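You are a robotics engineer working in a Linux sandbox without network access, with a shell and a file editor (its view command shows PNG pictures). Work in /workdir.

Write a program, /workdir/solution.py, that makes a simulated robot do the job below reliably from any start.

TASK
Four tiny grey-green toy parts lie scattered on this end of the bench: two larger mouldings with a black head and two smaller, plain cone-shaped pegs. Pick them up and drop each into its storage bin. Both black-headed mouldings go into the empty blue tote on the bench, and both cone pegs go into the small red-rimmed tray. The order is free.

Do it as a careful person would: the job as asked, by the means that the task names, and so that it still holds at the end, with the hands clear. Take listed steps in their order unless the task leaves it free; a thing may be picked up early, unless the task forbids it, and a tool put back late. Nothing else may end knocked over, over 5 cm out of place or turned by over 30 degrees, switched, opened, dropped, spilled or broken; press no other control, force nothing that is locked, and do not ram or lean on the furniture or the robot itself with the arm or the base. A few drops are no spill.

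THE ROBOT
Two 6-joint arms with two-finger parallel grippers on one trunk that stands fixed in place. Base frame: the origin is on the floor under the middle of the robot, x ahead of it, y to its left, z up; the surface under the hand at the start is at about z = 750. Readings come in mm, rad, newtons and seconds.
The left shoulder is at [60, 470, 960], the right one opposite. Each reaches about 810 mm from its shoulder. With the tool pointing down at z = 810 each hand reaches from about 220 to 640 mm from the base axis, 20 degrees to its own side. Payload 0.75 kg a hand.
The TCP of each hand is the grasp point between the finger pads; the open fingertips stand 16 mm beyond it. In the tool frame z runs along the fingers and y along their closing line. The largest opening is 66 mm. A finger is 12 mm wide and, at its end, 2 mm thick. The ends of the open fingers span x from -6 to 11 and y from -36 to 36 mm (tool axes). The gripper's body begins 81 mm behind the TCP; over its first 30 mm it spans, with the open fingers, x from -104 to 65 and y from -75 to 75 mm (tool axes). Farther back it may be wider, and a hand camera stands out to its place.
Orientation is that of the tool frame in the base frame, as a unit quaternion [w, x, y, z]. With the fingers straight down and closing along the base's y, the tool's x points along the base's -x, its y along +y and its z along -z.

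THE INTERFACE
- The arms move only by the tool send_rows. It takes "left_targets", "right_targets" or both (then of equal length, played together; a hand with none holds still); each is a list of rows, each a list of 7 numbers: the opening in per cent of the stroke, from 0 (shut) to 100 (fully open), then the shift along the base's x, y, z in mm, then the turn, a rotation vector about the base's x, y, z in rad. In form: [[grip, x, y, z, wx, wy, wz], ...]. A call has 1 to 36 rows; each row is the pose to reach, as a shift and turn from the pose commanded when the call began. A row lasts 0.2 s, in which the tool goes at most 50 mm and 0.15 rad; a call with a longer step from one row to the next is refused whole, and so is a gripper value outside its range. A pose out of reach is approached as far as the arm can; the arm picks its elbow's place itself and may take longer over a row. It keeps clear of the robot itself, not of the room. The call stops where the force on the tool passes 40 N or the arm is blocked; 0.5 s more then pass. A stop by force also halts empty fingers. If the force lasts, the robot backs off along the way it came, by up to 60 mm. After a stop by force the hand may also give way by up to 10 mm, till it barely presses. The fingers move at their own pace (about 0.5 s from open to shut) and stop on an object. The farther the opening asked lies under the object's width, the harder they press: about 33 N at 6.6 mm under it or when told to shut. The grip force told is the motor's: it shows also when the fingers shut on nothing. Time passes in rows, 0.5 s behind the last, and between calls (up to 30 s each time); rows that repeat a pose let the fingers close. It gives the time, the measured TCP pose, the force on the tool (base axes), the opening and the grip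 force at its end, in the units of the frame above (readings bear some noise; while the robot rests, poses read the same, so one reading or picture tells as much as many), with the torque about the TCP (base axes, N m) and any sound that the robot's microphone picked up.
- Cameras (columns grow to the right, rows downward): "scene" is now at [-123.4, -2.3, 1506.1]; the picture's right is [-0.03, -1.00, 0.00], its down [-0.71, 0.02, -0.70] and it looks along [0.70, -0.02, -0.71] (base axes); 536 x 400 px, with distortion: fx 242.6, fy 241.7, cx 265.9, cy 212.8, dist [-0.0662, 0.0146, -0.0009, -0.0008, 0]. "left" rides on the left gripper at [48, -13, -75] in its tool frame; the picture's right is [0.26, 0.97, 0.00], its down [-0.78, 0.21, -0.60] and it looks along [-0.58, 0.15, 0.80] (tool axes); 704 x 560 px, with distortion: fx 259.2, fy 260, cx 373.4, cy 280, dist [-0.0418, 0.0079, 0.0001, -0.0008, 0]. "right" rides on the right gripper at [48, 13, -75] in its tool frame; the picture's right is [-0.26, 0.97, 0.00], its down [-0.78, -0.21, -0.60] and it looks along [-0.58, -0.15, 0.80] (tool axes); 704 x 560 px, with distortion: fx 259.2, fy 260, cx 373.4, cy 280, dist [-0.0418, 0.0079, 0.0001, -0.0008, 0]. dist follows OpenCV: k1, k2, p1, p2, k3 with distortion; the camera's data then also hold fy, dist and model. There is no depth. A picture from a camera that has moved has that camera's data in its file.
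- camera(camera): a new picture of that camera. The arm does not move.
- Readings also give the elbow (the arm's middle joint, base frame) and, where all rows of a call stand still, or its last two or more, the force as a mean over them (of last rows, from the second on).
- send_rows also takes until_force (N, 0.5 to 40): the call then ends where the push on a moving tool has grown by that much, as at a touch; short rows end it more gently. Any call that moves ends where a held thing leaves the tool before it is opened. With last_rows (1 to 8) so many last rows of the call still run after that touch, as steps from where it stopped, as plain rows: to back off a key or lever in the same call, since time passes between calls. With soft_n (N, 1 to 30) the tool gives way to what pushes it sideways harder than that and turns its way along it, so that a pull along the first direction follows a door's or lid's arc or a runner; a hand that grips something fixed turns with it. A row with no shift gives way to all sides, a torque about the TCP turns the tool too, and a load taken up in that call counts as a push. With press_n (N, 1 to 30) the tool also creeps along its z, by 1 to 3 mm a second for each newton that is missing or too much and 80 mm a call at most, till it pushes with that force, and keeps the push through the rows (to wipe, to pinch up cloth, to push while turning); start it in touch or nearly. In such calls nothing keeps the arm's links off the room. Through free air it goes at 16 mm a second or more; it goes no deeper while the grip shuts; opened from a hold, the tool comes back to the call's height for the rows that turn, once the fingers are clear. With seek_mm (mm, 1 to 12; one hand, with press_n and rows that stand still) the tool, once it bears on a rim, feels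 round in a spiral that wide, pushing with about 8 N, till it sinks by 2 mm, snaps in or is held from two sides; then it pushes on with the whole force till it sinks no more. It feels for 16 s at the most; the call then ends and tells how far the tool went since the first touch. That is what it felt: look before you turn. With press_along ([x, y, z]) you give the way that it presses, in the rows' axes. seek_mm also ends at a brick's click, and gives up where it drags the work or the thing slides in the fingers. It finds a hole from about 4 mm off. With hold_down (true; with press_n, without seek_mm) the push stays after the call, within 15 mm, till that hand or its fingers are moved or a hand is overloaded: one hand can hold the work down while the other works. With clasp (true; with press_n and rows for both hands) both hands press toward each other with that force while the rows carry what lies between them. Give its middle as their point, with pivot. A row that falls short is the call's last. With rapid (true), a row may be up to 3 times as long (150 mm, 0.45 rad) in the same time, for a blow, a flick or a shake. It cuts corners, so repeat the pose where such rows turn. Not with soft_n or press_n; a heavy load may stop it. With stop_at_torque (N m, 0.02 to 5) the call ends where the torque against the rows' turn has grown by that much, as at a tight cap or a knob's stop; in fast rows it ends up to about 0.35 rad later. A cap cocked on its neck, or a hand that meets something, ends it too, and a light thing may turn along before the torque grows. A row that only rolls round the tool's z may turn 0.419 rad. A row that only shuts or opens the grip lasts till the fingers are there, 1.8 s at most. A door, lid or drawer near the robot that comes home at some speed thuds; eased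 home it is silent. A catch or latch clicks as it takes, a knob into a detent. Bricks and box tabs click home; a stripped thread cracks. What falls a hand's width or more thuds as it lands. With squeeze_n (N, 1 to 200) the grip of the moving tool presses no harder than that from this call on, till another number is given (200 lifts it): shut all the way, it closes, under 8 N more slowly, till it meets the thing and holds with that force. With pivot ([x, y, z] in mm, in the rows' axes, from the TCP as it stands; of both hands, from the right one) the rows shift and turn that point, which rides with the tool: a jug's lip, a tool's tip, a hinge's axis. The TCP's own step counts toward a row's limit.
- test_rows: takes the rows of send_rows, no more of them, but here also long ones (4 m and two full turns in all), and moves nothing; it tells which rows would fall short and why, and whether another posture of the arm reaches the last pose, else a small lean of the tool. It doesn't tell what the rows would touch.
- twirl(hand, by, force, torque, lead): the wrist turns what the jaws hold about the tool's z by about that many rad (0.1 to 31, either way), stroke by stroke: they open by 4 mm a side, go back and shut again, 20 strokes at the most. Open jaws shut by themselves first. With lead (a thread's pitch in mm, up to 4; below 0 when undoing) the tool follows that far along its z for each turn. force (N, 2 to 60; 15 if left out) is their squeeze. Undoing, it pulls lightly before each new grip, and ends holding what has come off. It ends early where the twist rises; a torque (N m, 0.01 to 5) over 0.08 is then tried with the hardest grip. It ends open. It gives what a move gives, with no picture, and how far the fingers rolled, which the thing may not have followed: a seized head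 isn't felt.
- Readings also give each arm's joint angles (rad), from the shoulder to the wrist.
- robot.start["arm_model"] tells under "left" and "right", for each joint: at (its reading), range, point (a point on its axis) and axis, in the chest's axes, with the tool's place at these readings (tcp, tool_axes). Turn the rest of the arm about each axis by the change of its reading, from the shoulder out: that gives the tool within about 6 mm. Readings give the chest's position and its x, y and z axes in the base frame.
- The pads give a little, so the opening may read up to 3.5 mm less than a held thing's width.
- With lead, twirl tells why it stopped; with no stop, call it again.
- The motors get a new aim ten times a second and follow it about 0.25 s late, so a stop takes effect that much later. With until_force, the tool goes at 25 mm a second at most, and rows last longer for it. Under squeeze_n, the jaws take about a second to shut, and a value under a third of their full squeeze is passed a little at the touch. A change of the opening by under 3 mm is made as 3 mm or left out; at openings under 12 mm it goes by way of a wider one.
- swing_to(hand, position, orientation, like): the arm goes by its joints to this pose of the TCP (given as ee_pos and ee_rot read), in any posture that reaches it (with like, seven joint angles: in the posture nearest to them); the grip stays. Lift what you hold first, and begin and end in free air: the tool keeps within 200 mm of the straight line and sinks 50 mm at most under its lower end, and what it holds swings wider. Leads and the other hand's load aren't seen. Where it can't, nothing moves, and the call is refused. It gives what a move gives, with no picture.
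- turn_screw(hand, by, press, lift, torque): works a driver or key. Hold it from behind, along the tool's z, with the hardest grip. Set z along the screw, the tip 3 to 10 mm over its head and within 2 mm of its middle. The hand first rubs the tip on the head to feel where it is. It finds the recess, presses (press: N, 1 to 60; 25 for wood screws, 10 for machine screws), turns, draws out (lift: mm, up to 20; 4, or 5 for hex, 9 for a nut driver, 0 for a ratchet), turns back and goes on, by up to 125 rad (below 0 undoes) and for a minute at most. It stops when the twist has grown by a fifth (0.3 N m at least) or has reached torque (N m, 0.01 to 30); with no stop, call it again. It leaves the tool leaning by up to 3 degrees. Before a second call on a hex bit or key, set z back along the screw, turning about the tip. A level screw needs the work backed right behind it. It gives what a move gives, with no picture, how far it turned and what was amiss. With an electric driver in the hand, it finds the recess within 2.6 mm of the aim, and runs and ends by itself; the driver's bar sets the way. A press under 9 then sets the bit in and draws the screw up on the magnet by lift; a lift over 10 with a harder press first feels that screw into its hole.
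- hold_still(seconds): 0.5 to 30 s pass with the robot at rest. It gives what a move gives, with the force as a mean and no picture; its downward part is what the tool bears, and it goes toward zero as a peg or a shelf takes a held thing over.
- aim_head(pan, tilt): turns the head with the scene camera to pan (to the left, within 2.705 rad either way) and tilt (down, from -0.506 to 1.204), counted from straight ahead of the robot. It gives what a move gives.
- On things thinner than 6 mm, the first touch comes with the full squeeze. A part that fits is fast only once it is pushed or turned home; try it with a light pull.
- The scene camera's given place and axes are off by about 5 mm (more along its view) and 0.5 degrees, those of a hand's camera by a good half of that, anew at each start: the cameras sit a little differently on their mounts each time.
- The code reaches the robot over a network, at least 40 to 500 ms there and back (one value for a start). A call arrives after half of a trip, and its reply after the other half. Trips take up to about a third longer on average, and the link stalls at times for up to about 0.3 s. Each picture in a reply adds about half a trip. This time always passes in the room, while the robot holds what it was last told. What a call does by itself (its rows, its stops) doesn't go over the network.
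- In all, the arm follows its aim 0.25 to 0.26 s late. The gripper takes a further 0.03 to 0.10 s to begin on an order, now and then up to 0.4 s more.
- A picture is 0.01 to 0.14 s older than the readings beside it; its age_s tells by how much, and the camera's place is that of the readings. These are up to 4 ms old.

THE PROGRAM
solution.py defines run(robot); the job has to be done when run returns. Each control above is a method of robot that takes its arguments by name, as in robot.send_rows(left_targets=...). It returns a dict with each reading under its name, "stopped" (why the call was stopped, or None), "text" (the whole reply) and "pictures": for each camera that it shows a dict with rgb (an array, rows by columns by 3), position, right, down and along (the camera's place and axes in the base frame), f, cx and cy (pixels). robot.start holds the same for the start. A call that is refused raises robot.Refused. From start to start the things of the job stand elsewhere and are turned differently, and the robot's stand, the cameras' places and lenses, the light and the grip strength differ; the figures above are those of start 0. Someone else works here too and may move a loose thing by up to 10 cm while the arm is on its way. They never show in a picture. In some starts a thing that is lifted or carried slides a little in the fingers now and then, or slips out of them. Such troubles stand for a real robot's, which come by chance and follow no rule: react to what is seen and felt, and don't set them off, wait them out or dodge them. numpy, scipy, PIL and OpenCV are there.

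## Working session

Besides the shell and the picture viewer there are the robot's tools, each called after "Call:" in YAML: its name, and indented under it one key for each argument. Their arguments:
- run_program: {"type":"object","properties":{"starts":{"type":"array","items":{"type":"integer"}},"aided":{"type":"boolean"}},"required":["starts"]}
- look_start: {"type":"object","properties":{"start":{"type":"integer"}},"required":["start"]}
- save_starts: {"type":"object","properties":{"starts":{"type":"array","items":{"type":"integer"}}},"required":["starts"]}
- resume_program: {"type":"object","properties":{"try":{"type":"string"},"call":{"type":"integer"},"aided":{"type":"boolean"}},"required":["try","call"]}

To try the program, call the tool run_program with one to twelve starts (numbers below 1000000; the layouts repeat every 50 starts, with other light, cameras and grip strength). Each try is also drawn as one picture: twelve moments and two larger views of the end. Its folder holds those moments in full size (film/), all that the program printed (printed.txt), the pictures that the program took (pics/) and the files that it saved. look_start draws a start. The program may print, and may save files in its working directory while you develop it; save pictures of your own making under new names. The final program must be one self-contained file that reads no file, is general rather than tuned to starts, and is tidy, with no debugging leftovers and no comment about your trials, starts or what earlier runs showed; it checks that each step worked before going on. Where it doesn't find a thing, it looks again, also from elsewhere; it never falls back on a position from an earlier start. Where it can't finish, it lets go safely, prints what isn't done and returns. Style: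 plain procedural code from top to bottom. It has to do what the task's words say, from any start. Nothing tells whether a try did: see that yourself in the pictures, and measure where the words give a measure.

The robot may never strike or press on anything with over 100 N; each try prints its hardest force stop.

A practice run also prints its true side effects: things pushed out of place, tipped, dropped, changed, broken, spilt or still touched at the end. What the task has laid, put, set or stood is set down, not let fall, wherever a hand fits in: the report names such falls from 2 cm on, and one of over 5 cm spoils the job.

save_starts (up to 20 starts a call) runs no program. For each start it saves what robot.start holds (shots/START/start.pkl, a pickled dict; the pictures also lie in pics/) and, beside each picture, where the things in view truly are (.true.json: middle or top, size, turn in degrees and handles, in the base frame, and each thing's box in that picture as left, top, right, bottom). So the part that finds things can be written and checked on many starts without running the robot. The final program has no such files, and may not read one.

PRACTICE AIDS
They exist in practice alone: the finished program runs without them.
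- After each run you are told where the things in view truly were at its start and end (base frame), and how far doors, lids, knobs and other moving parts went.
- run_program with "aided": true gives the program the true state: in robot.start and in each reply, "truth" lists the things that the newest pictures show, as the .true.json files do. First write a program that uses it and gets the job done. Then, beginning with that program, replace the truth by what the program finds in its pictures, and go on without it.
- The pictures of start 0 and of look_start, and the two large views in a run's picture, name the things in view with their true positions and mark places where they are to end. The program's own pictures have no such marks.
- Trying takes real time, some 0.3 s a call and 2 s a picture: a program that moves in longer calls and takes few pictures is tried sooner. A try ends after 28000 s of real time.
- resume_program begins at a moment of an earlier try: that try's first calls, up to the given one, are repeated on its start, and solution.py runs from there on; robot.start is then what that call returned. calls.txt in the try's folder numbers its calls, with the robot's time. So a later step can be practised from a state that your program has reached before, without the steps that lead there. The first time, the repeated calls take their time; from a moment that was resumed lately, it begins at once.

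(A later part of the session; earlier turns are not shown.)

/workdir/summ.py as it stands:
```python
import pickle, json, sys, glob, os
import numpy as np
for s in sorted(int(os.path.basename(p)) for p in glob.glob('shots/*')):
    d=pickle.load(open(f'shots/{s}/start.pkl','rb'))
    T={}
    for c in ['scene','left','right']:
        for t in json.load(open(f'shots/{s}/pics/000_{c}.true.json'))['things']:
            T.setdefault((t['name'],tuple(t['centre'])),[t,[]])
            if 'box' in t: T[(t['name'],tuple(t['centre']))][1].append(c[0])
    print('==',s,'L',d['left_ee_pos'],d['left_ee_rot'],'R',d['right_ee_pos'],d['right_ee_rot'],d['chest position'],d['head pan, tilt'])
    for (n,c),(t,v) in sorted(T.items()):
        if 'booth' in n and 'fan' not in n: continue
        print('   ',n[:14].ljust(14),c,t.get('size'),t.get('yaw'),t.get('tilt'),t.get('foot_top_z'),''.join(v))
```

```bash
cd /workdir; python3 summ.py > summ.txt; grep -E "black" summ.txt | awk '{print $3,$4}' | tr -d '(,' | python3 -c "
import sys,numpy as np
a=np.loadtxt(sys.stdin); print(a.min(0),a.max(0))"; grep -E "cone" summ.txt | cut -c1-90| sort | uniq -c | sort -k4 | head -40; grep -E "empty|small" summ.txt | cut -c1-80| sort | uniq -c; grep -vE "cone|empty|small|black|==|fan" summ.txt
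python3 -c "
from PIL import Image
ims=[Image.open(f'shots/{s}/pics/000_{c}.png') for s in (0,3) for c in ('left','right')]
W=Image.new('RGB',(1408,1120))
for i,im in enumerate(ims): W.paste(im,((i%2)*704,(i//2)*560))
W.save('v.png')
ims=[Image.open(f'shots/{s}/pics/000_scene.png') for s in (0,3,4,5,11,19)]
W=Image.new('RGB',(536*3,800))
for i,im in enumerate(ims): W.paste(im,((i%3)*536,(i//3)*400))
W.save('v2.png')
"
```

```text
[ 237. -171.] [445. 135.]
      4     cone peg       (258.0, 254.0, 755.0) [11.0, 6.0, 13.0] -20.0 82 [751.0, 759.0] l
      2     cone peg       (258.0, 254.0, 755.0) [11.0, 6.0, 13.0] -20.0 82 [751.0, 759.0] lr
      2     cone peg       (258.0, 304.0, 755.0) [11.0, 6.0, 13.0] -20.0 82 [751.0, 759.0] l
      1     cone peg       (258.0, 304.0, 755.0) [11.0, 6.0, 13.0] -20.0 82 [751.0, 759.0] lr
      1     cone peg       (258.0, 304.0, 755.0) [11.0, 6.0, 13.0] -20.0 82 [751.0, 759.0] r
      3     cone peg       (273.0, 180.0, 755.0) [11.0, 6.0, 13.0] -90.0 82 [751.0, 759.0] l
      3     cone peg       (273.0, 180.0, 755.0) [11.0, 6.0, 13.0] -90.0 82 [751.0, 759.0] lr
      2     cone peg       (273.0, 230.0, 755.0) [11.0, 6.0, 13.0] -90.0 82 [751.0, 759.0] l
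      1     cone peg       (273.0, 230.0, 755.0) [11.0, 6.0, 13.0] -90.0 82 [751.0, 759.0] lr
      1     cone peg       (273.0, 230.0, 755.0) [11.0, 6.0, 13.0] -90.0 82 [751.0, 759.0] r
      3     cone peg       (308.0, 254.0, 755.0) [11.0, 6.0, 13.0] -20.0 82 [751.0, 759.0] l
     12     cone peg       (308.0, 254.0, 755.0) [11.0, 6.0, 13.0] -20.0 82 [751.0, 759.0] lr
      2     cone peg       (308.0, 254.0, 755.0) [11.0, 6.0, 13.0] -20.0 82 [751.0, 759.0] r
      2     cone peg       (308.0, 304.0, 755.0) [11.0, 6.0, 13.0] -20.0 82 [751.0, 759.0] l
     14     cone peg       (323.0, 180.0, 755.0) [11.0, 6.0, 13.0] -90.0 82 [751.0, 759.0] lr
      4     cone peg       (323.0, 180.0, 755.0) [11.0, 6.0, 13.0] -90.0 82 [751.0, 759.0] r
      2     cone peg       (323.0, 230.0, 755.0) [11.0, 6.0, 13.0] -90.0 82 [751.0, 759.0] lr
      4     cone peg       (358.0, 204.0, 755.0) [11.0, 6.0, 13.0] -20.0 82 [751.0, 759.0] lr
      5     cone peg       (358.0, 254.0, 755.0) [11.0, 6.0, 13.0] -20.0 82 [751.0, 759.0] lr
      1     cone peg       (358.0, 304.0, 755.0) [11.0, 6.0, 13.0] -20.0 82 [751.0, 759.0] lr
      4     cone peg       (373.0, 130.0, 755.0) [11.0, 6.0, 13.0] -90.0 82 [751.0, 759.0] lr
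      5     cone peg       (373.0, 180.0, 755.0) [11.0, 6.0, 13.0] -90.0 82 [751.0, 759.0] lr
      1     cone peg       (373.0, 230.0, 755.0) [11.0, 6.0, 13.0] -90.0 82 [751.0, 759.0] lr
      4     empty blue tot (476.0, -29.0, 786.0) [310.0, 200.0, 68.0] -90.0 1 [750.0, 82
      6     empty blue tot (476.0, -79.0, 786.0) [310.0, 200.0, 68.0] -90.0 1 [750.0, 82
      2     empty blue tot (526.0, -29.0, 786.0) [310.0, 200.0, 68.0] -90.0 1 [750.0, 82
     18     empty blue tot (526.0, -79.0, 786.0) [310.0, 200.0, 68.0] -90.0 1 [750.0, 82
      4     empty blue tot (576.0, -129.0, 786.0) [310.0, 200.0, 68.0] -90.0 1 [750.0, 8
      1     empty blue tot (576.0, -29.0, 786.0) [310.0, 200.0, 68.0] -90.0 1 [750.0, 82
      5     empty blue tot (576.0, -79.0, 786.0) [310.0, 200.0, 68.0] -90.0 1 [750.0, 82
      3     small red tray (451.0, 212.0, 763.0) [200.0, 110.0, 22.0] -90.0 2 [750.0, 77
      3     small red tray (451.0, 213.0, 763.0) [200.0, 110.0, 22.0] -90.0 2 [750.0, 77
      3     small red tray (451.0, 262.0, 763.0) [200.0, 110.0, 22.0] -90.0 2 [750.0, 77
      1     small red tray (451.0, 263.0, 763.0) [200.0, 110.0, 22.0] -90.0 2 [750.0, 77
      9     small red tray (501.0, 212.0, 763.0) [200.0, 110.0, 22.0] -90.0 2 [750.0, 77
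      9     small red tray (501.0, 213.0, 763.0) [200.0, 110.0, 22.0] -90.0 2 [750.0, 77
      2     small red tray (501.0, 262.0, 763.0) [200.0, 110.0, 22.0] -90.0 2 [750.0, 77
      3     small red tray (551.0, 162.0, 763.0) [200.0, 110.0, 22.0] -90.0 2 [750.0, 77
      1     small red tray (551.0, 163.0, 763.0) [200.0, 110.0, 22.0] -90.0 2 [750.0, 77
      4     small red tray (551.0, 212.0, 763.0) [200.0, 110.0, 22.0] -90.0 2 [750.0, 77
      1     small red tray (551.0, 213.0, 763.0) [200.0, 110.0, 22.0] -90.0 2 [750.0, 77
      1     small red tray (551.0, 263.0, 763.0) [200.0, 110.0, 22.0] -90.0 2 [750.0, 77
    steel paint ma (425.0, 710.0, 759.0) [95.0, 55.0, 12.0] -90.0 0 [753.0, 765.0] sl
    steel paint ma (375.0, 760.0, 759.0) [95.0, 55.0, 12.0] -90.0 0 [753.0, 765.0] sl
    steel paint ma (425.0, 710.0, 759.0) [95.0, 55.0, 12.0] -90.0 0 [753.0, 765.0] sl
    steel paint ma (425.0, 710.0, 759.0) [95.0, 55.0, 12.0] -90.0 0 [753.0, 765.0] sl
```

View /workdir/v.png

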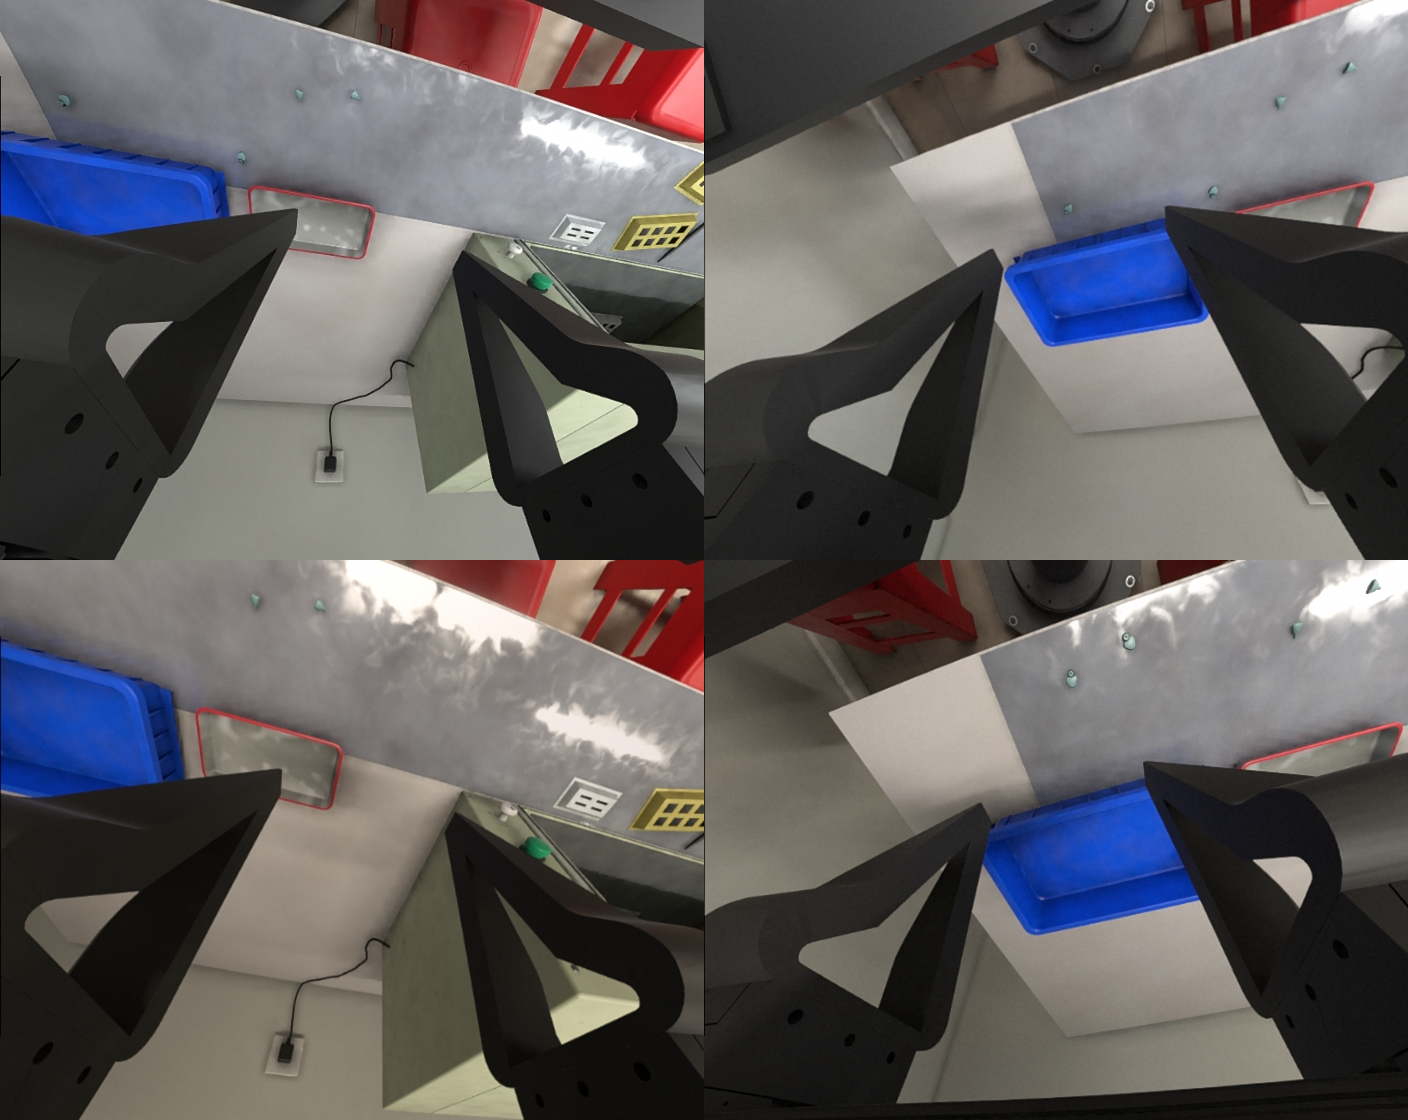

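View /workdir/v2.png

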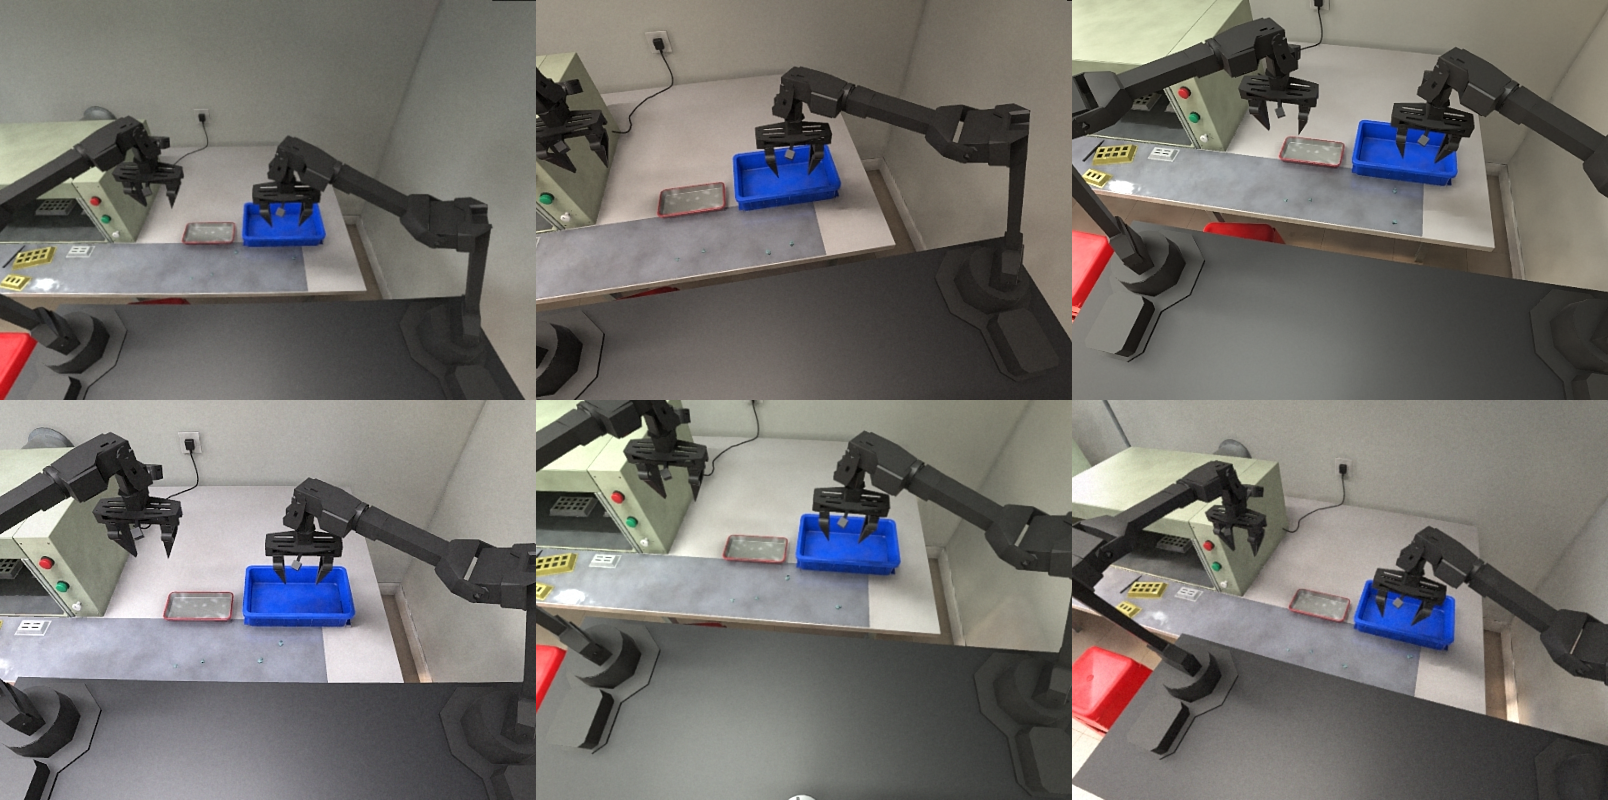

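```bash
cd /workdir; cat > crops.py <<'E'
import json,glob,cv2,numpy as np
tiles={'black':[], 'cone ':[]}
for s in range(40):
    for c in ('left','right'):
        im=cv2.imread(f'shots/{s}/pics/000_{c}.png')
        for t in json.load(open(f'shots/{s}/pics/000_{c}.true.json'))['things']:
            k=t['name'][:5]
            if k in tiles and 'box' in t:
                b=t['box']; u,v=(b[0]+b[2])//2,(b[1]+b[3])//2
                if 16<u<688 and 16<v<544:
                    tile=cv2.resize(im[v-14:v+14,u-14:u+14],None,fx=5,fy=5,interpolation=cv2.INTER_CUBIC)
                    cv2.putText(tile,f"{s}{c[0]} {t['yaw']:.0f}",(2,12),0,0.4,(0,255,255))
                    tiles[k].append((-(b[2]-b[0])*(b[3]-b[1]),len(tiles[k]),tile))
rows=[]
for k in tiles:
    L=[t[2] for t in sorted(tiles[k])[:40]]
    for i in range(4): rows.append(np.hstack(L[i*10:i*10+10]))
cv2.imwrite('v.png',np.vstack(rows))
E
python3 crops.py
```

```text
(no output)
```

View /workdir/v.png

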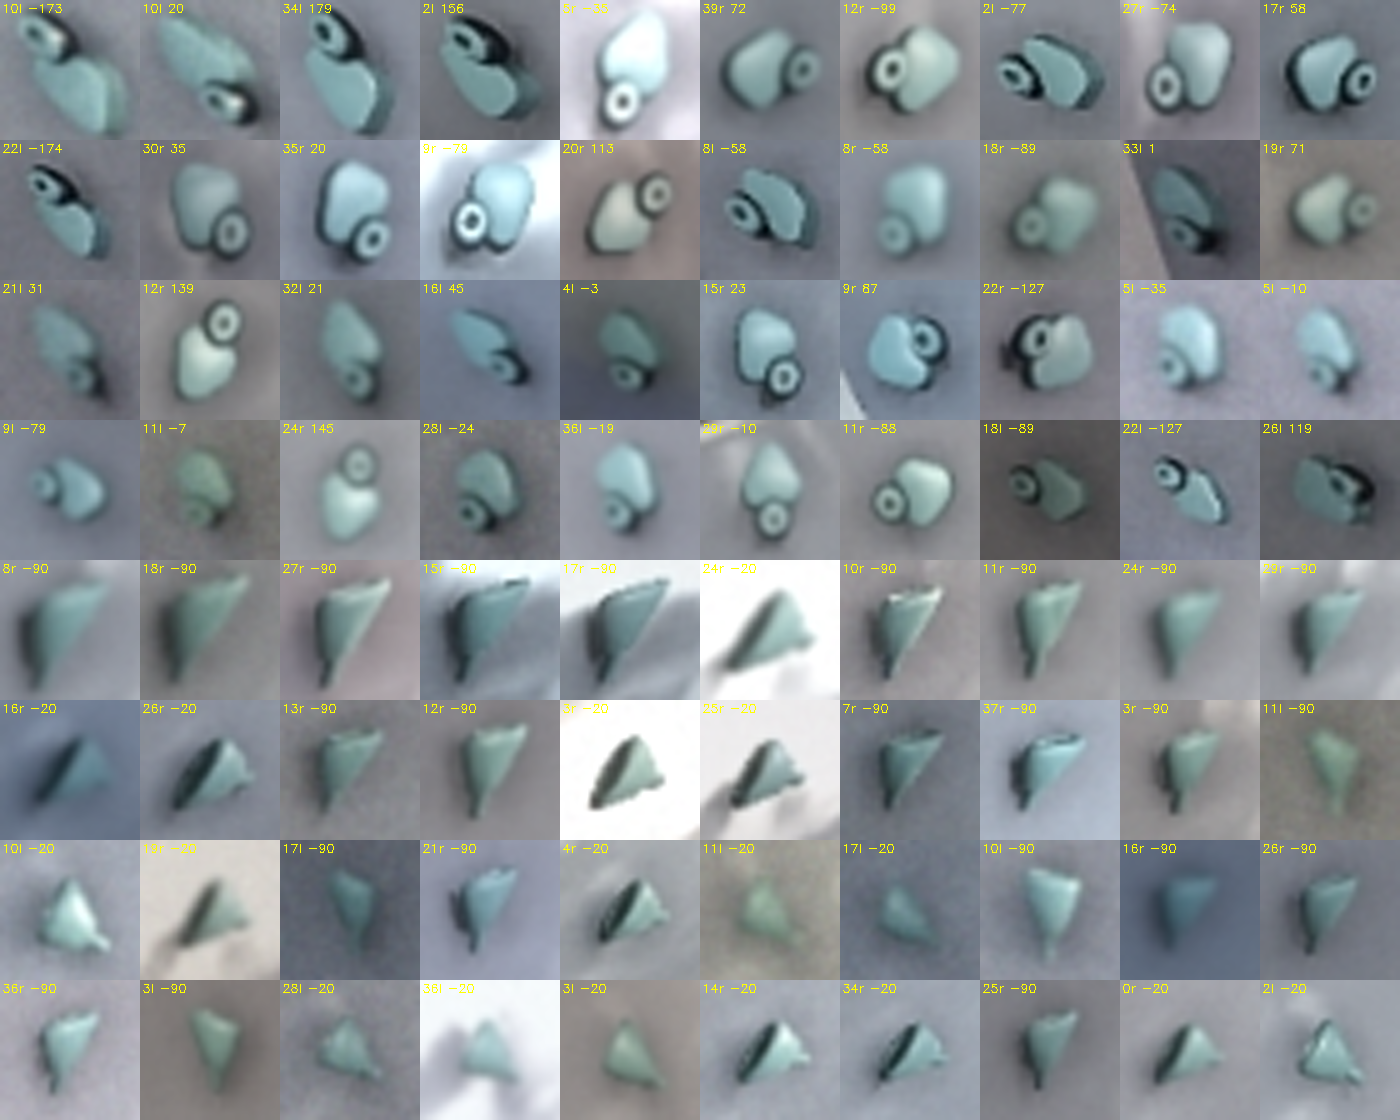

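```bash
cd /workdir; cat > solution.py <<'E'
import numpy as np, pickle, time
from scipy.spatial.transform import Rotation as Rot
np.set_printoptions(precision=1, suppress=True, linewidth=200)
LOG=[]
def rot(q): return Rot.from_quat([q[1],q[2],q[3],q[0]]).as_matrix()
DOWN=np.diag([-1.,1,-1])
def run(robot):
    S={'r':robot.start}
    cmd={h:[np.array(robot.start[h+'_ee_pos']),DOWN.copy()] for h in('left','right')}
    def note(tag,r,h):
        S['r']=r
        LOG.append((tag,h,r,[c.copy() for c in cmd[h]]))
        p=np.array(r[h+'_ee_pos']); R=rot(r[h+'_ee_rot'])
        print(tag,'t',r['clock'],'p',p,'err',p-cmd[h][0],'rerr',np.degrees(Rot.from_matrix(R@cmd[h][1].T).as_rotvec()),'F',r[h+'_contact_force'],'w',r[h+'_grip_width'],r['stopped'],list(r['pictures']))
    def go(h,p,R,g,tag='go',step=30,hold=0,**k):
        d=np.array(p,float)-cmd[h][0]; w=Rot.from_matrix(R@cmd[h][1].T).as_rotvec()
        n=int(max(1,np.ceil(np.linalg.norm(d)/step),np.ceil(np.linalg.norm(w)/0.12)))
        rows=[[g,*(d*i/n),*(w*i/n)] for i in range(1,n+1)]
        rows+=[rows[-1]]*hold
        r=robot.send_rows(**{h+'_targets':[[float(x) for x in a] for a in rows]},**k)
        cmd[h]=[np.array(p,float),R]
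        note(tag,r,h); return r
    h='right'
    r=go(h,[330,-110,950],DOWN,100)
    print(r['text'])
    r=robot.camera(camera=h); print(r['text']); print(r.keys())
    r=robot.hold_still(seconds=1); note('hold',r,h)
    go(h,[330,-110,880],DOWN,100)
    go(h,[370,-110,830],DOWN,100)
    go(h,[370,-110,830],DOWN,50,hold=3)
    go(h,[370,-110,830],DOWN,0,hold=3)
    go(h,[370,-110,830],DOWN,60,hold=3)
    for i in range(4): go(h,cmd[h][0]+[2,0,0],DOWN,60,'x+2')
    for i in range(5): go(h,cmd[h][0]+[-2,0,0],DOWN,60,'x-2')
    go(h,[385,-114,810],DOWN,60)
    go(h,[385,-114,795],DOWN,60)
    r=go(h,[385,-114,750],DOWN,60,'touch',step=2,until_force=4)
    print(r['text'])
    r=robot.hold_still(seconds=1); note('hold',r,h)
    r=robot.send_rows(right_targets=[[60,0,0,0,0,0,0]]*3); note('zero',r,h)
    r=robot.send_rows(right_targets=[[0,0,0,0,0,0,0]]*6,squeeze_n=10); note('shut',r,h); print(r['text'])
    r=robot.send_rows(right_targets=[[0,0,0,10*i,0,0,0] for i in range(1,6)]); note('lift',r,h); print(r['text'])
    print(robot.test_rows(right_targets=[[0,0,200,0,0,0,0]])['text'])
    pickle.dump(LOG,open('log.pkl','wb'))
E
```

```text
(no output)
```

Call:
run_program:
  starts: [0]
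  aided: true

```text
start 0: the program ran to its end; ended at 39 s after 25 calls; force stops 0; side effects: none; picture: runs/003_start0/film.png
truly, at the start (base frame, mm): black-headed moulding middle [416.0, 101.0, 757.0], turned -11.0 degrees; empty blue tote middle [526.0, -79.0, 786.0], turned -90.0 degrees; black-headed moulding middle [385.0, -114.0, 757.0], turned -48.0 degrees; cone peg middle [323.0, 180.0, 755.0], turned -90.0 degrees; small red tray middle [501.0, 213.0, 763.0], turned -90.0 degrees; cone peg middle [308.0, 254.0, 755.0], turned -20.0 degrees; red stop button of the right fume booth middle [458.0, 548.0, 985.0], slid to -0.0 (shut 0.0, open 4.0); green start button of the right fume booth middle [458.0, 554.0, 898.0], slid to -0.0 (shut 0.0, open 4.0); fan speed knob of the right fume booth middle [455.0, 548.0, 820.0], turned to 0.0 degrees (shut 0.0, open 120.0)
truly, at the end (base frame, mm): black-headed moulding middle [416.0, 101.0, 757.0], turned -11.0 degrees; empty blue tote middle [526.0, -79.0, 786.0], turned -90.0 degrees; black-headed moulding middle [385.0, -114.0, 757.0], turned -48.0 degrees; cone peg middle [323.0, 180.0, 755.0], turned -90.0 degrees; small red tray middle [501.0, 213.0, 763.0], turned -90.0 degrees; cone peg middle [308.0, 254.0, 755.0], turned -20.0 degrees; red stop button of the right fume booth middle [458.0, 548.0, 985.0], slid to -0.0 (shut 0.0, open 4.0); green start button of the right fume booth middle [458.0, 554.0, 898.0], slid to -0.0 (shut 0.0, open 4.0); fan speed knob of the right fume booth middle [455.0, 548.0, 820.0], turned to 0.0 degrees (shut 0.0, open 120.0)
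truly, parts that move: red stop button of the right fume booth slides from 0 (shut) to 4 (open) mm: -0 at the start, -0 to -0 on the way, -0 at the end; green start button of the right fume booth slides from 0 (shut) to 4 (open) mm: -0 at the start, -0 to -0 on the way, -0 at the end; fan speed knob of the right fume booth turns from 0 (shut) to 120 (open) degrees: 0 at the start, 0 to 0 on the way, 0 at the end
anged by as much as was asked; the commanded pose now lies on the row's line, as far along as the tool got
hold t 30.2 p [ 379.7 -116.9  797.2] err [-5.3 -2.9 47.2] rerr [-0.3  0.6  0. ] F [-1.9, -1.6, -1.6] w 40.0 None []
zero t 31.8 p [ 379.8 -116.9  797.3] err [-5.2 -2.9 47.3] rerr [-0.3  0.6  0. ] F [-2.3, -0.4, -1.5] w 40.0 None []
shut t 36.0 p [ 380.  -117.   797.5] err [-5.  -3.  47.5] rerr [-0.3  0.6  0. ] F [-1.6, -2.5, 0.4] w 0.0 None []
clock: 36.0
left_ee_pos: [326.8, 261.2, 1097.9]
left_ee_rot: [-0.001, 0.002, 1.0, 0.004]
left_contact_force: [0.3, 0.7, 1.0]
left_mean force: [0.07, 0.08, 0.19]
left_torque: [-0.06, 0.08, -0.02]
left_grip_width: 66.0
left_finger_force: 0.2
left_joint angles: [0.667, -0.058, 0.0, 1.513, -0.005, 1.693, 0.661]
left_elbow: [93.2, 444.0, 1262.9]
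right_ee_pos: [380.0, -117.0, 797.5]
right_ee_rot: [-0.005, 0.0, 1.0, -0.003]
right_contact_force: [-1.6, -2.5, 0.4]
right_mean force: [-1.45, -1.32, -1.07]
right_torque: [0.16, -0.07, -0.04]
right_grip_width: 0.0
right_finger_force: 19.2
right_joint angles: [0.833, 0.648, 0.0, 1.508, 0.005, 0.997, 0.829]
right_elbow: [214.0, -300.8, 1163.0]
right joints allow a turn about the tool's z of: [2.094, -3.84]
chest position: [0.0, -0.1, 960.0]
chest axes: [[1.0, 0.0, 0.0], [0.0, 1.0, 0.0], [0.0, 0.0, 1.0]]
head pan, tilt: [-0.026, 0.791]
lift t 37.9 p [ 378.1 -120.1  834.2] err [-6.9 -6.1 84.2] rerr [-1.6  1.7 -0.1] F [-2.0, -1.8, -8.1] w 0.0 None []
clock: 37.9
left_ee_pos: [326.8, 261.2, 1097.9]
left_ee_rot: [-0.001, 0.002, 1.0, 0.004]
left_contact_force: [0.3, -0.1, -0.6]
left_torque: [0.0, 0.05, -0.03]
left_grip_width: 66.0
left_finger_force: 0.1
left_joint angles: [0.667, -0.058, 0.0, 1.513, -0.005, 1.693, 0.661]
left_elbow: [93.2, 444.0, 1262.9]
right_ee_pos: [378.1, -120.1, 834.2]
right_ee_rot: [-0.015, 0.001, 1.0, -0.014]
right_contact_force: [-2.0, -1.8, -8.1]
right_torque: [0.39, -0.24, -0.05]
right_grip_width: 0.0
right_finger_force: 19.3
right_joint angles: [0.831, 0.592, 0.0, 1.473, 0.005, 1.117, 0.829]
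right_elbow: [206.0, -310.0, 1176.0]
right joints allow a turn about the tool's z of: [2.094, -3.84]
chest position: [0.0, -0.1, 960.0]
chest axes: [[1.0, 0.0, 0.0], [0.0, 1.0, 0.0], [0.0, 0.0, 1.0]]
head pan, tilt: [-0.026, 0.791]
right hand would fall short: row 1 (row 1: joint 2 at its end (1 is at the shoulder); short by 50.0 mm and 0.0 rad; no clear posture reaches the last pose from here; it does with the tool turned by [0.524, 0.0, 0.0] rad about the base axes)
```

```bash
cd /workdir; ls runs/003_start0 runs/003_start0/pics; cat runs/003_start0/printed.txt | grep -v "^left_" | head -120; cat runs/003_start0/calls.txt | cut -c1-200
```

```text
runs/003_start0:
calls.txt
film
film.png
log.pkl
pics
printed.txt
solution.py

runs/003_start0/pics:
000_left.json
000_left.png
000_right.json
000_right.png
000_scene.json
000_scene.png
002_right.json
002_right.png
go t 1.8 p [ 329.3 -111.6  944.8] err [-0.7 -1.6 -5.2] rerr [-1.6  1.3  0.1] F [10.7, 15.8, 1.7] w 66.0 None []
clock: 1.8
right_ee_pos: [329.3, -111.6, 944.8]
right_ee_rot: [-0.011, -0.001, 1.0, -0.014]
right_contact_force: [10.7, 15.8, 1.7]
right_torque: [-0.32, 0.12, -0.05]
right_grip_width: 66.0
right_finger_force: 0.1
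right_joint angles: [0.927, 0.372, 0.0, 1.447, 0.0, 1.36, 0.923]
right_elbow: [158.9, -339.1, 1218.0]
right joints allow a turn about the tool's z of: [2.094, -3.84]
chest position: [0.0, -0.1, 960.0]
chest axes: [[1.0, 0.0, 0.0], [0.0, 1.0, 0.0], [0.0, 0.0, 1.0]]
head pan, tilt: [-0.026, 0.791]
taken
dict_keys(['stopped', 'text', 'taken', 'truth', 'pictures'])
hold t 4.4 p [ 329.4 -112.2  944.1] err [-0.6 -2.2 -5.9] rerr [-1.6  1.3  0. ] F [10.2, 13.3, 0.8] w 66.0 None []
go t 6.0 p [ 331.8 -111.4  889.8] err [ 1.8 -1.4  9.8] rerr [0.  0.  0.1] F [2.4, 4.2, 5.6] w 66.0 None []
go t 7.5 p [ 364.2 -116.4  834.3] err [-5.8 -6.4  4.3] rerr [-0.7  0.6  0.1] F [-10.1, -11.9, 1.6] w 66.0 None []
go t 9.5 p [ 365.2 -115.4  833.7] err [-4.8 -5.4  3.7] rerr [-0.5  0.5  0.1] F [-5.8, -5.7, 3.0] w 32.9 None []
go t 11.5 p [ 366.  -115.5  833.9] err [-4.  -5.5  3.9] rerr [-0.5  0.5  0.1] F [-6.4, -6.7, 2.0] w 0.0 None []
go t 13.5 p [ 366.9 -114.6  833.7] err [-3.1 -4.6  3.7] rerr [-0.1  0.2  0.1] F [2.1, 4.0, 4.2] w 40.0 None []
x+2 t 14.7 p [ 366.9 -114.6  833.5] err [-5.1 -4.6  3.5] rerr [-0.1  0.2  0.1] F [-8.6, -9.1, 1.4] w 40.0 None []
x+2 t 15.8 p [ 367.4 -114.5  833.7] err [-6.6 -4.5  3.7] rerr [-0.1  0.2  0.1] F [-10.9, -12.0, 0.7] w 40.0 None []
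x+2 t 17.0 p [ 370.4 -113.9  833.8] err [-5.6 -3.9  3.8] rerr [0. 0. 0.] F [-11.3, -13.2, 0.4] w 40.0 None []
x+2 t 18.2 p [ 372.2 -113.2  832.8] err [-5.8 -3.2  2.8] rerr [0.  0.1 0. ] F [-12.1, -13.1, 0.0] w 40.0 None []
x-2 t 19.4 p [ 372.4 -113.   832.9] err [-3.6 -3.   2.9] rerr [0. 0. 0.] F [-4.3, -4.3, 1.8] w 40.0 None []
x-2 t 20.6 p [ 372.3 -112.9  832.9] err [-1.7 -2.9  2.9] rerr [0. 0. 0.] F [-2.2, -3.1, 1.2] w 40.0 None []
x-2 t 21.8 p [ 370.7 -112.   832.7] err [-1.3 -2.   2.7] rerr [0.  0.1 0.1] F [6.2, 4.7, 1.9] w 40.0 None []
x-2 t 23.0 p [ 368.6 -113.2  831. ] err [-1.4 -3.2  1. ] rerr [-0.3  0.3  0.1] F [6.8, 7.3, 1.2] w 40.0 None []
x-2 t 24.1 p [ 365.5 -113.8  828.6] err [-2.5 -3.8 -1.4] rerr [-0.6  0.6  0.1] F [8.1, 8.9, -0.3] w 40.0 None []
go t 25.3 p [ 378.  -117.6  814.2] err [-7.  -3.6  4.2] rerr [-0.3  0.5  0. ] F [-10.7, -11.7, 3.1] w 40.0 None []
go t 26.4 p [ 381.2 -116.   800.4] err [-3.8 -2.   5.4] rerr [0.  0.1 0. ] F [-3.5, -3.8, 4.8] w 40.0 None []
touch t 28.2 p [ 380.5 -116.6  796.9] err [-4.5 -2.6 46.9] rerr [-0.2  0.3  0. ] F [-2.8, -2.2, -1.7] w 40.0 stopped in row 4 (right hand): the force on the tool changed by as much as was asked; the commanded pose now lies on the row's line, as far along as the tool got []
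clock: 28.2
right_ee_pos: [380.5, -116.6, 796.9]
right_ee_rot: [-0.003, 0.0, 1.0, -0.002]
right_contact_force: [-2.8, -2.2, -1.7]
right_torque: [0.37, -0.28, -0.04]
right_grip_width: 40.0
right_finger_force: 0.1
right_joint angles: [0.834, 0.649, 0.0, 1.51, 0.002, 0.99, 0.833]
right_elbow: [214.0, -300.8, 1163.0]
right joints allow a turn about the tool's z of: [2.094, -3.84]
chest position: [0.0, -0.1, 960.0]
chest axes: [[1.0, 0.0, 0.0], [0.0, 1.0, 0.0], [0.0, 0.0, 1.0]]
head pan, tilt: [-0.026, 0.791]
stopped in row 4 (right hand): the force on the tool changed by as much as was asked; the commanded pose now lies on the row's line, as far along as the tool got
hold t 30.2 p [ 379.7 -116.9  797.2] err [-5.3 -2.9 47.2] rerr [-0.3  0.6  0. ] F [-1.9, -1.6, -1.6] w 40.0 None []
zero t 31.8 p [ 379.8 -116.9  797.3] err [-5.2 -2.9 47.3] rerr [-0.3  0.6  0. ] F [-2.3, -0.4, -1.5] w 40.0 None []
shut t 36.0 p [ 380.  -117.   797.5] err [-5.  -3.  47.5] rerr [-0.3  0.6  0. ] F [-1.6, -2.5, 0.4] w 0.0 None []
clock: 36.0
right_ee_pos: [380.0, -117.0, 797.5]
right_ee_rot: [-0.005, 0.0, 1.0, -0.003]
right_contact_force: [-1.6, -2.5, 0.4]
right_mean force: [-1.45, -1.32, -1.07]
right_torque: [0.16, -0.07, -0.04]
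right_grip_width: 0.0
right_finger_force: 19.2
right_joint angles: [0.833, 0.648, 0.0, 1.508, 0.005, 0.997, 0.829]
right_elbow: [214.0, -300.8, 1163.0]
right joints allow a turn about the tool's z of: [2.094, -3.84]
chest position: [0.0, -0.1, 960.0]
chest axes: [[1.0, 0.0, 0.0], [0.0, 1.0, 0.0], [0.0, 0.0, 1.0]]
head pan, tilt: [-0.026, 0.791]
lift t 37.9 p [ 378.1 -120.1  834.2] err [-6.9 -6.1 84.2] rerr [-1.6  1.7 -0.1] F [-2.0, -1.8, -8.1] w 0.0 None []
clock: 37.9
right_ee_pos: [378.1, -120.1, 834.2]
right_ee_rot: [-0.015, 0.001, 1.0, -0.014]
right_contact_force: [-2.0, -1.8, -8.1]
right_torque: [0.39, -0.24, -0.05]
right_grip_width: 0.0
right_finger_force: 19.3
right_joint angles: [0.831, 0.592, 0.0, 1.473, 0.005, 1.117, 0.829]
right_elbow: [206.0, -310.0, 1176.0]
right joints allow a turn about the tool's z of: [2.094, -3.84]
chest position: [0.0, -0.1, 960.0]
chest axes: [[1.0, 0.0, 0.0], [0.0, 1.0, 0.0], [0.0, 0.0, 1.0]]
head pan, tilt: [-0.026, 0.791]
right hand would fall short: row 1 (row 1: joint 2 at its end (1 is at the shoulder); short by 50.0 mm and 0.0 rad; no clear posture reaches the last pose from here; it does with the tool turned by [0.524, 0.0, 0.0] rad about the base axes)
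1 1.8 s send_rows
2 2.2 s camera
3 4.4 s hold_still
4 6.0 s send_rows
5 7.5 s send_rows
6 9.5 s send_rows
7 11.5 s send_rows
8 13.5 s send_rows
9 14.7 s send_rows
10 15.8 s send_rows
11 17.0 s send_rows
12 18.2 s send_rows
13 19.4 s send_rows
14 20.6 s send_rows
15 21.8 s send_rows
16 23.0 s send_rows
17 24.1 s send_rows
18 25.3 s send_rows
19 26.4 s send_rows
20 28.2 s send_rows
21 30.2 s hold_still
22 31.8 s send_rows
23 36.0 s send_rows
24 37.9 s send_rows
25 38.4 s test_rows
```

View /workdir/runs/003_start0/film.png

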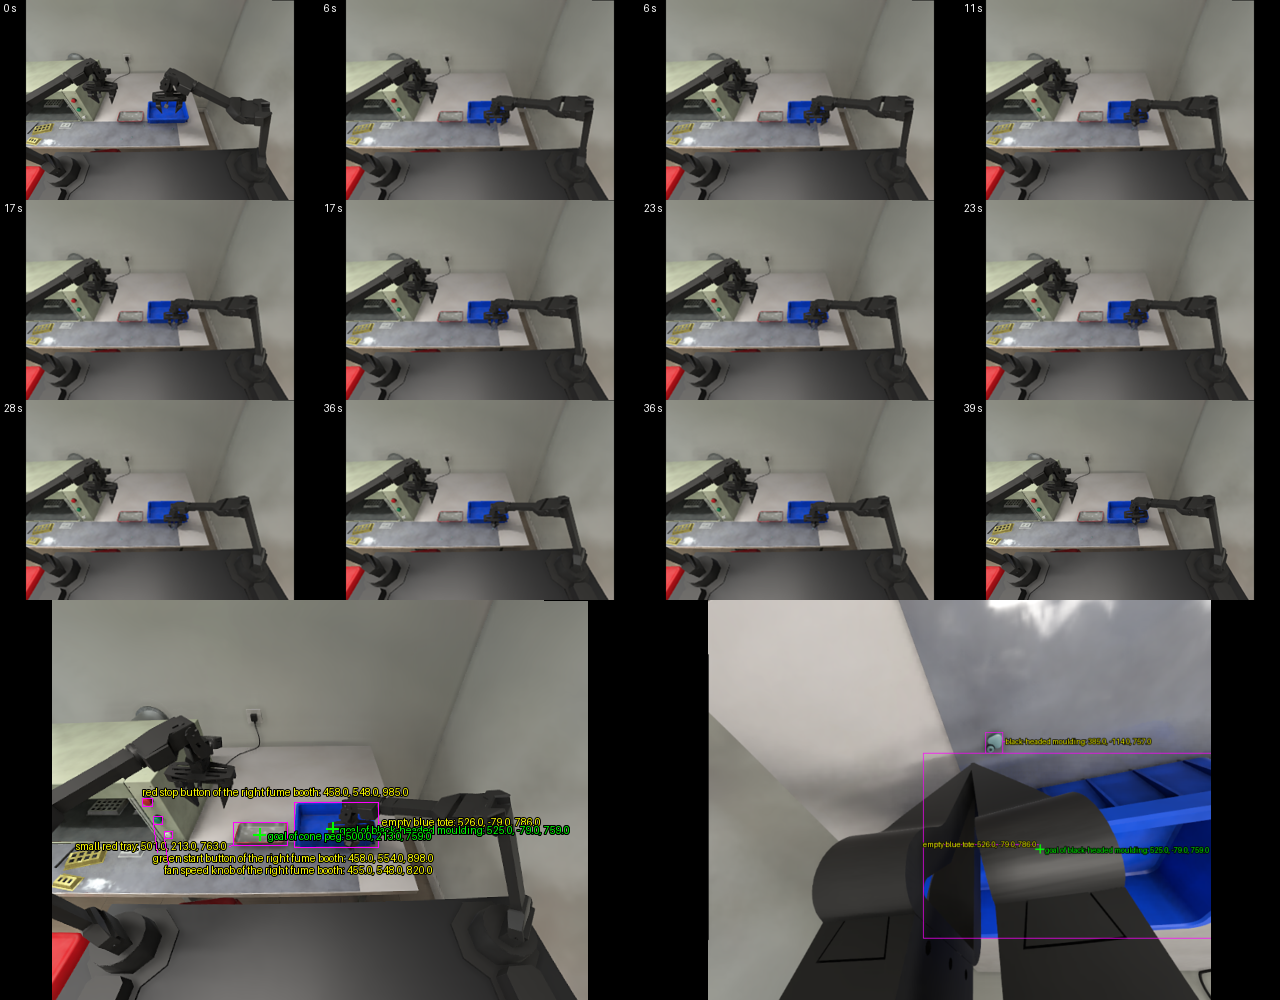

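```bash
cd /workdir; cat > solution.py <<'E'
import numpy as np, pickle, time
from scipy.spatial.transform import Rotation as Rot
np.set_printoptions(precision=1, suppress=True, linewidth=200)
LOG=[]
def rot(q): return Rot.from_quat([q[1],q[2],q[3],q[0]]).as_matrix()
DOWN=np.diag([-1.,1,-1])
def ori(yaw,rx=0,ry=0): return Rot.from_rotvec(np.radians([rx,ry,0])).as_matrix()@Rot.from_euler('z',yaw,degrees=True).as_matrix()@DOWN
def run(robot):
    rng=np.random.default_rng(1)
    cmd={h:[np.array(robot.start[h+'_ee_pos']),rot(robot.start[h+'_ee_rot'])] for h in('left','right')}
    LOG.append(('start',None,robot.start,None))
    T=robot.start['truth']
    tote=[t for t in T if 'tote' in t['name']][0]['centre'] if isinstance(T,list) else None
    print(type(T),tote)
    ox,oy=(tote[0]-526,tote[1]+79) if tote else (0,0)
    def note(tag,r,h):
        LOG.append((tag,h,r,[c.copy() for c in cmd[h]]))
    def go(h,p,R,g,tag='go',step=30,hold=0,**k):
        d=np.array(p,float)-cmd[h][0]; w=Rot.from_matrix(R@cmd[h][1].T).as_rotvec()
        n=int(max(1,np.ceil(np.linalg.norm(d)/step),np.ceil(np.linalg.norm(w)/0.12)))
        rows=[[g,*(d*i/n),*(w*i/n)] for i in range(1,n+1)]
        rows+=[rows[-1]]*hold
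        r=robot.send_rows(**{h+'_targets':[[float(x) for x in a] for a in rows]},**k)
        if r['stopped']: print(h,p,r['stopped'])
        cmd[h]=[np.array(p,float),R]
        note(tag,r,h); return r
    def pic(h): note('pic',robot.camera(camera=h),h)
    o=np.array([ox,oy,0])
    for h,poses in (('right',[(330,-110,980,0,0,0),(330,-110,900,0,0,0),(330,-110,850,0,0,0),(380,-110,880,0,0,0),(400,-20,900,0,0,0),(330,-20,900,45,0,0),(330,-60,900,-45,0,0),(330,-60,900,-90,0,0),(330,-60,900,90,0,0),(330,-60,900,0,0,25),(330,40,900,0,20,0),(460,-120,920,0,0,0),(300,-150,900,0,0,0),(330,-110,900,0,0,0)]),
                    ('left',[(330,220,980,0,0,0),(330,220,900,0,0,0),(330,220,850,0,0,0),(330,220,815,0,0,0),(400,110,880,0,0,0),(330,200,900,45,0,0),(330,200,900,-45,0,0),(330,200,900,-90,0,0),(330,200,900,90,0,0),(330,200,900,0,0,25),(330,40,900,0,-20,0),(480,210,900,0,0,0),(330,220,900,0,0,0)])):
        for x,y,z,a,b,c in poses:
            go(h,o+[x,y,z],ori(a,b,c),100); pic(h)
        for g in (70,45,20,0):
            go(h,*cmd[h],g,hold=3); pic(h)
        c0=cmd[h][0].copy()
        for i in range(40):
            s=[2,5,12][i%3]
            go(h,cmd[h][0]+rng.normal(size=3)*s+(c0-cmd[h][0])*0.2,ori(0),60,'rnd',hold=i%2)
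        if h=='right': go(h,[280,-300,1000],ori(0),100)
    note('pic',robot.camera(camera='scene'),h)
    pickle.dump(LOG,open('log.pkl','wb'))
E
```

```text
(no output)
```

Call:
run_program:
  starts: [0,4]
  aided: true

```text
start 0: the program ran to its end; ended at 215 s after 152 calls; force stops 0; side effects: none; picture: runs/004_start0/film.png
truly, at the start (base frame, mm): black-headed moulding middle [416.0, 101.0, 757.0], turned -11.0 degrees; empty blue tote middle [526.0, -79.0, 786.0], turned -90.0 degrees; black-headed moulding middle [385.0, -114.0, 757.0], turned -48.0 degrees; cone peg middle [323.0, 180.0, 755.0], turned -90.0 degrees; small red tray middle [501.0, 213.0, 763.0], turned -90.0 degrees; cone peg middle [308.0, 254.0, 755.0], turned -20.0 degrees; red stop button of the right fume booth middle [458.0, 548.0, 985.0], slid to -0.0 (shut 0.0, open 4.0); green start button of the right fume booth middle [458.0, 554.0, 898.0], slid to -0.0 (shut 0.0, open 4.0); fan speed knob of the right fume booth middle [455.0, 548.0, 820.0], turned to 0.0 degrees (shut 0.0, open 120.0)
truly, at the end (base frame, mm): black-headed moulding middle [416.0, 101.0, 757.0], turned -11.0 degrees; empty blue tote middle [526.0, -79.0, 786.0], turned -90.0 degrees; black-headed moulding middle [385.0, -114.0, 757.0], turned -48.0 degrees; cone peg middle [323.0, 180.0, 755.0], turned -90.0 degrees; small red tray middle [501.0, 213.0, 763.0], turned -90.0 degrees; cone peg middle [308.0, 254.0, 755.0], turned -20.0 degrees; fan speed knob of the right fume booth middle [455.0, 548.0, 820.0], turned to 0.0 degrees (shut 0.0, open 120.0); green start button of the right fume booth middle [458.0, 554.0, 898.0], slid to -0.0 (shut 0.0, open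 4.0); red stop button of the right fume booth middle [458.0, 548.0, 985.0], slid to -0.0 (shut 0.0, open 4.0)
truly, parts that move: red stop button of the right fume booth slides from 0 (shut) to 4 (open) mm: -0 at the start, -0 to -0 on the way, -0 at the end; green start button of the right fume booth slides from 0 (shut) to 4 (open) mm: -0 at the start, -0 to -0 on the way, -0 at the end; fan speed knob of the right fume booth turns from 0 (shut) to 120 (open) degrees: 0 at the start, 0 to 0 on the way, 0 at the end
<class 'list'> [526.0, -79.0, 786.0]

start 4: the program ran to its end; ended at 147 s after 152 calls; force stops 0; side effects: none; picture: runs/004_start4/film.png
truly, at the start (base frame, mm): black-headed moulding middle [334.0, -71.0, 757.0], turned 146.0 degrees; empty blue tote middle [576.0, -79.0, 786.0], turned -90.0 degrees; black-headed moulding middle [445.0, -64.0, 757.0], turned -3.0 degrees; cone peg middle [373.0, 180.0, 755.0], turned -90.0 degrees; small red tray middle [551.0, 212.0, 763.0], turned -90.0 degrees; cone peg middle [358.0, 254.0, 755.0], turned -20.0 degrees; red stop button of the right fume booth middle [508.0, 548.0, 985.0], slid to -0.0 (shut 0.0, open 4.0); green start button of the right fume booth middle [508.0, 554.0, 898.0], slid to -0.0 (shut 0.0, open 4.0); fan speed knob of the right fume booth middle [505.0, 548.0, 820.0], turned to 0.0 degrees (shut 0.0, open 120.0)
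truly, at the end (base frame, mm): black-headed moulding middle [334.0, -71.0, 757.0], turned 146.0 degrees; empty blue tote middle [576.0, -79.0, 786.0], turned -90.0 degrees; cone peg middle [373.0, 180.0, 755.0], turned -90.0 degrees; small red tray middle [551.0, 212.0, 763.0], turned -90.0 degrees; cone peg middle [358.0, 254.0, 755.0], turned -20.0 degrees; fan speed knob of the right fume booth middle [505.0, 548.0, 820.0], turned to 0.0 degrees (shut 0.0, open 120.0); green start button of the right fume booth middle [508.0, 554.0, 898.0], slid to -0.0 (shut 0.0, open 4.0); red stop button of the right fume booth middle [508.0, 548.0, 985.0], slid to -0.0 (shut 0.0, open 4.0)
truly, parts that move: red stop button of the right fume booth slides from 0 (shut) to 4 (open) mm: -0 at the start, -0 to -0 on the way, -0 at the end; green start button of the right fume booth slides from 0 (shut) to 4 (open) mm: -0 at the start, -0 to -0 on the way, -0 at the end; fan speed knob of the right fume booth turns from 0 (shut) to 120 (open) degrees: 0 at the start, 0 to 0 on the way, 0 at the end
<class 'list'> [576.0, -79.0, 786.0]
```

```bash
cd /workdir; cat > sheet.py <<'E'
import sys,glob,cv2,numpy as np,os
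def sheet(files,out,cols=4,sc=0.6,crop=None):
    T=[]
    for f in files:
        im=cv2.imread(f)
        if im.shape[:2]!=(560,704): im=cv2.resize(im,(704,560))
        if crop: im=im[crop[1]:crop[3],crop[0]:crop[2]]
        im=cv2.resize(im,None,fx=sc,fy=sc,interpolation=cv2.INTER_AREA if sc<1 else cv2.INTER_CUBIC)
        cv2.putText(im,os.path.basename(f)[:-4],(3,14),0,0.5,(0,255,255),1)
        T.append(im)
    while len(T)%cols: T.append(T[0]*0)
    cv2.imwrite(out,np.vstack([np.hstack(T[i:i+cols]) for i in range(0,len(T),cols)]))
if __name__=='__main__':
    sheet(sys.argv[4:],sys.argv[1],int(sys.argv[2]),float(sys.argv[3]))
E
python3 sheet.py v.png 5 0.5 $(ls runs/004_start0/pics/*right.png) ; python3 sheet.py v2.png 5 0.5 $(ls runs/004_start0/pics/*left.png)
```

```text
(no output)
```

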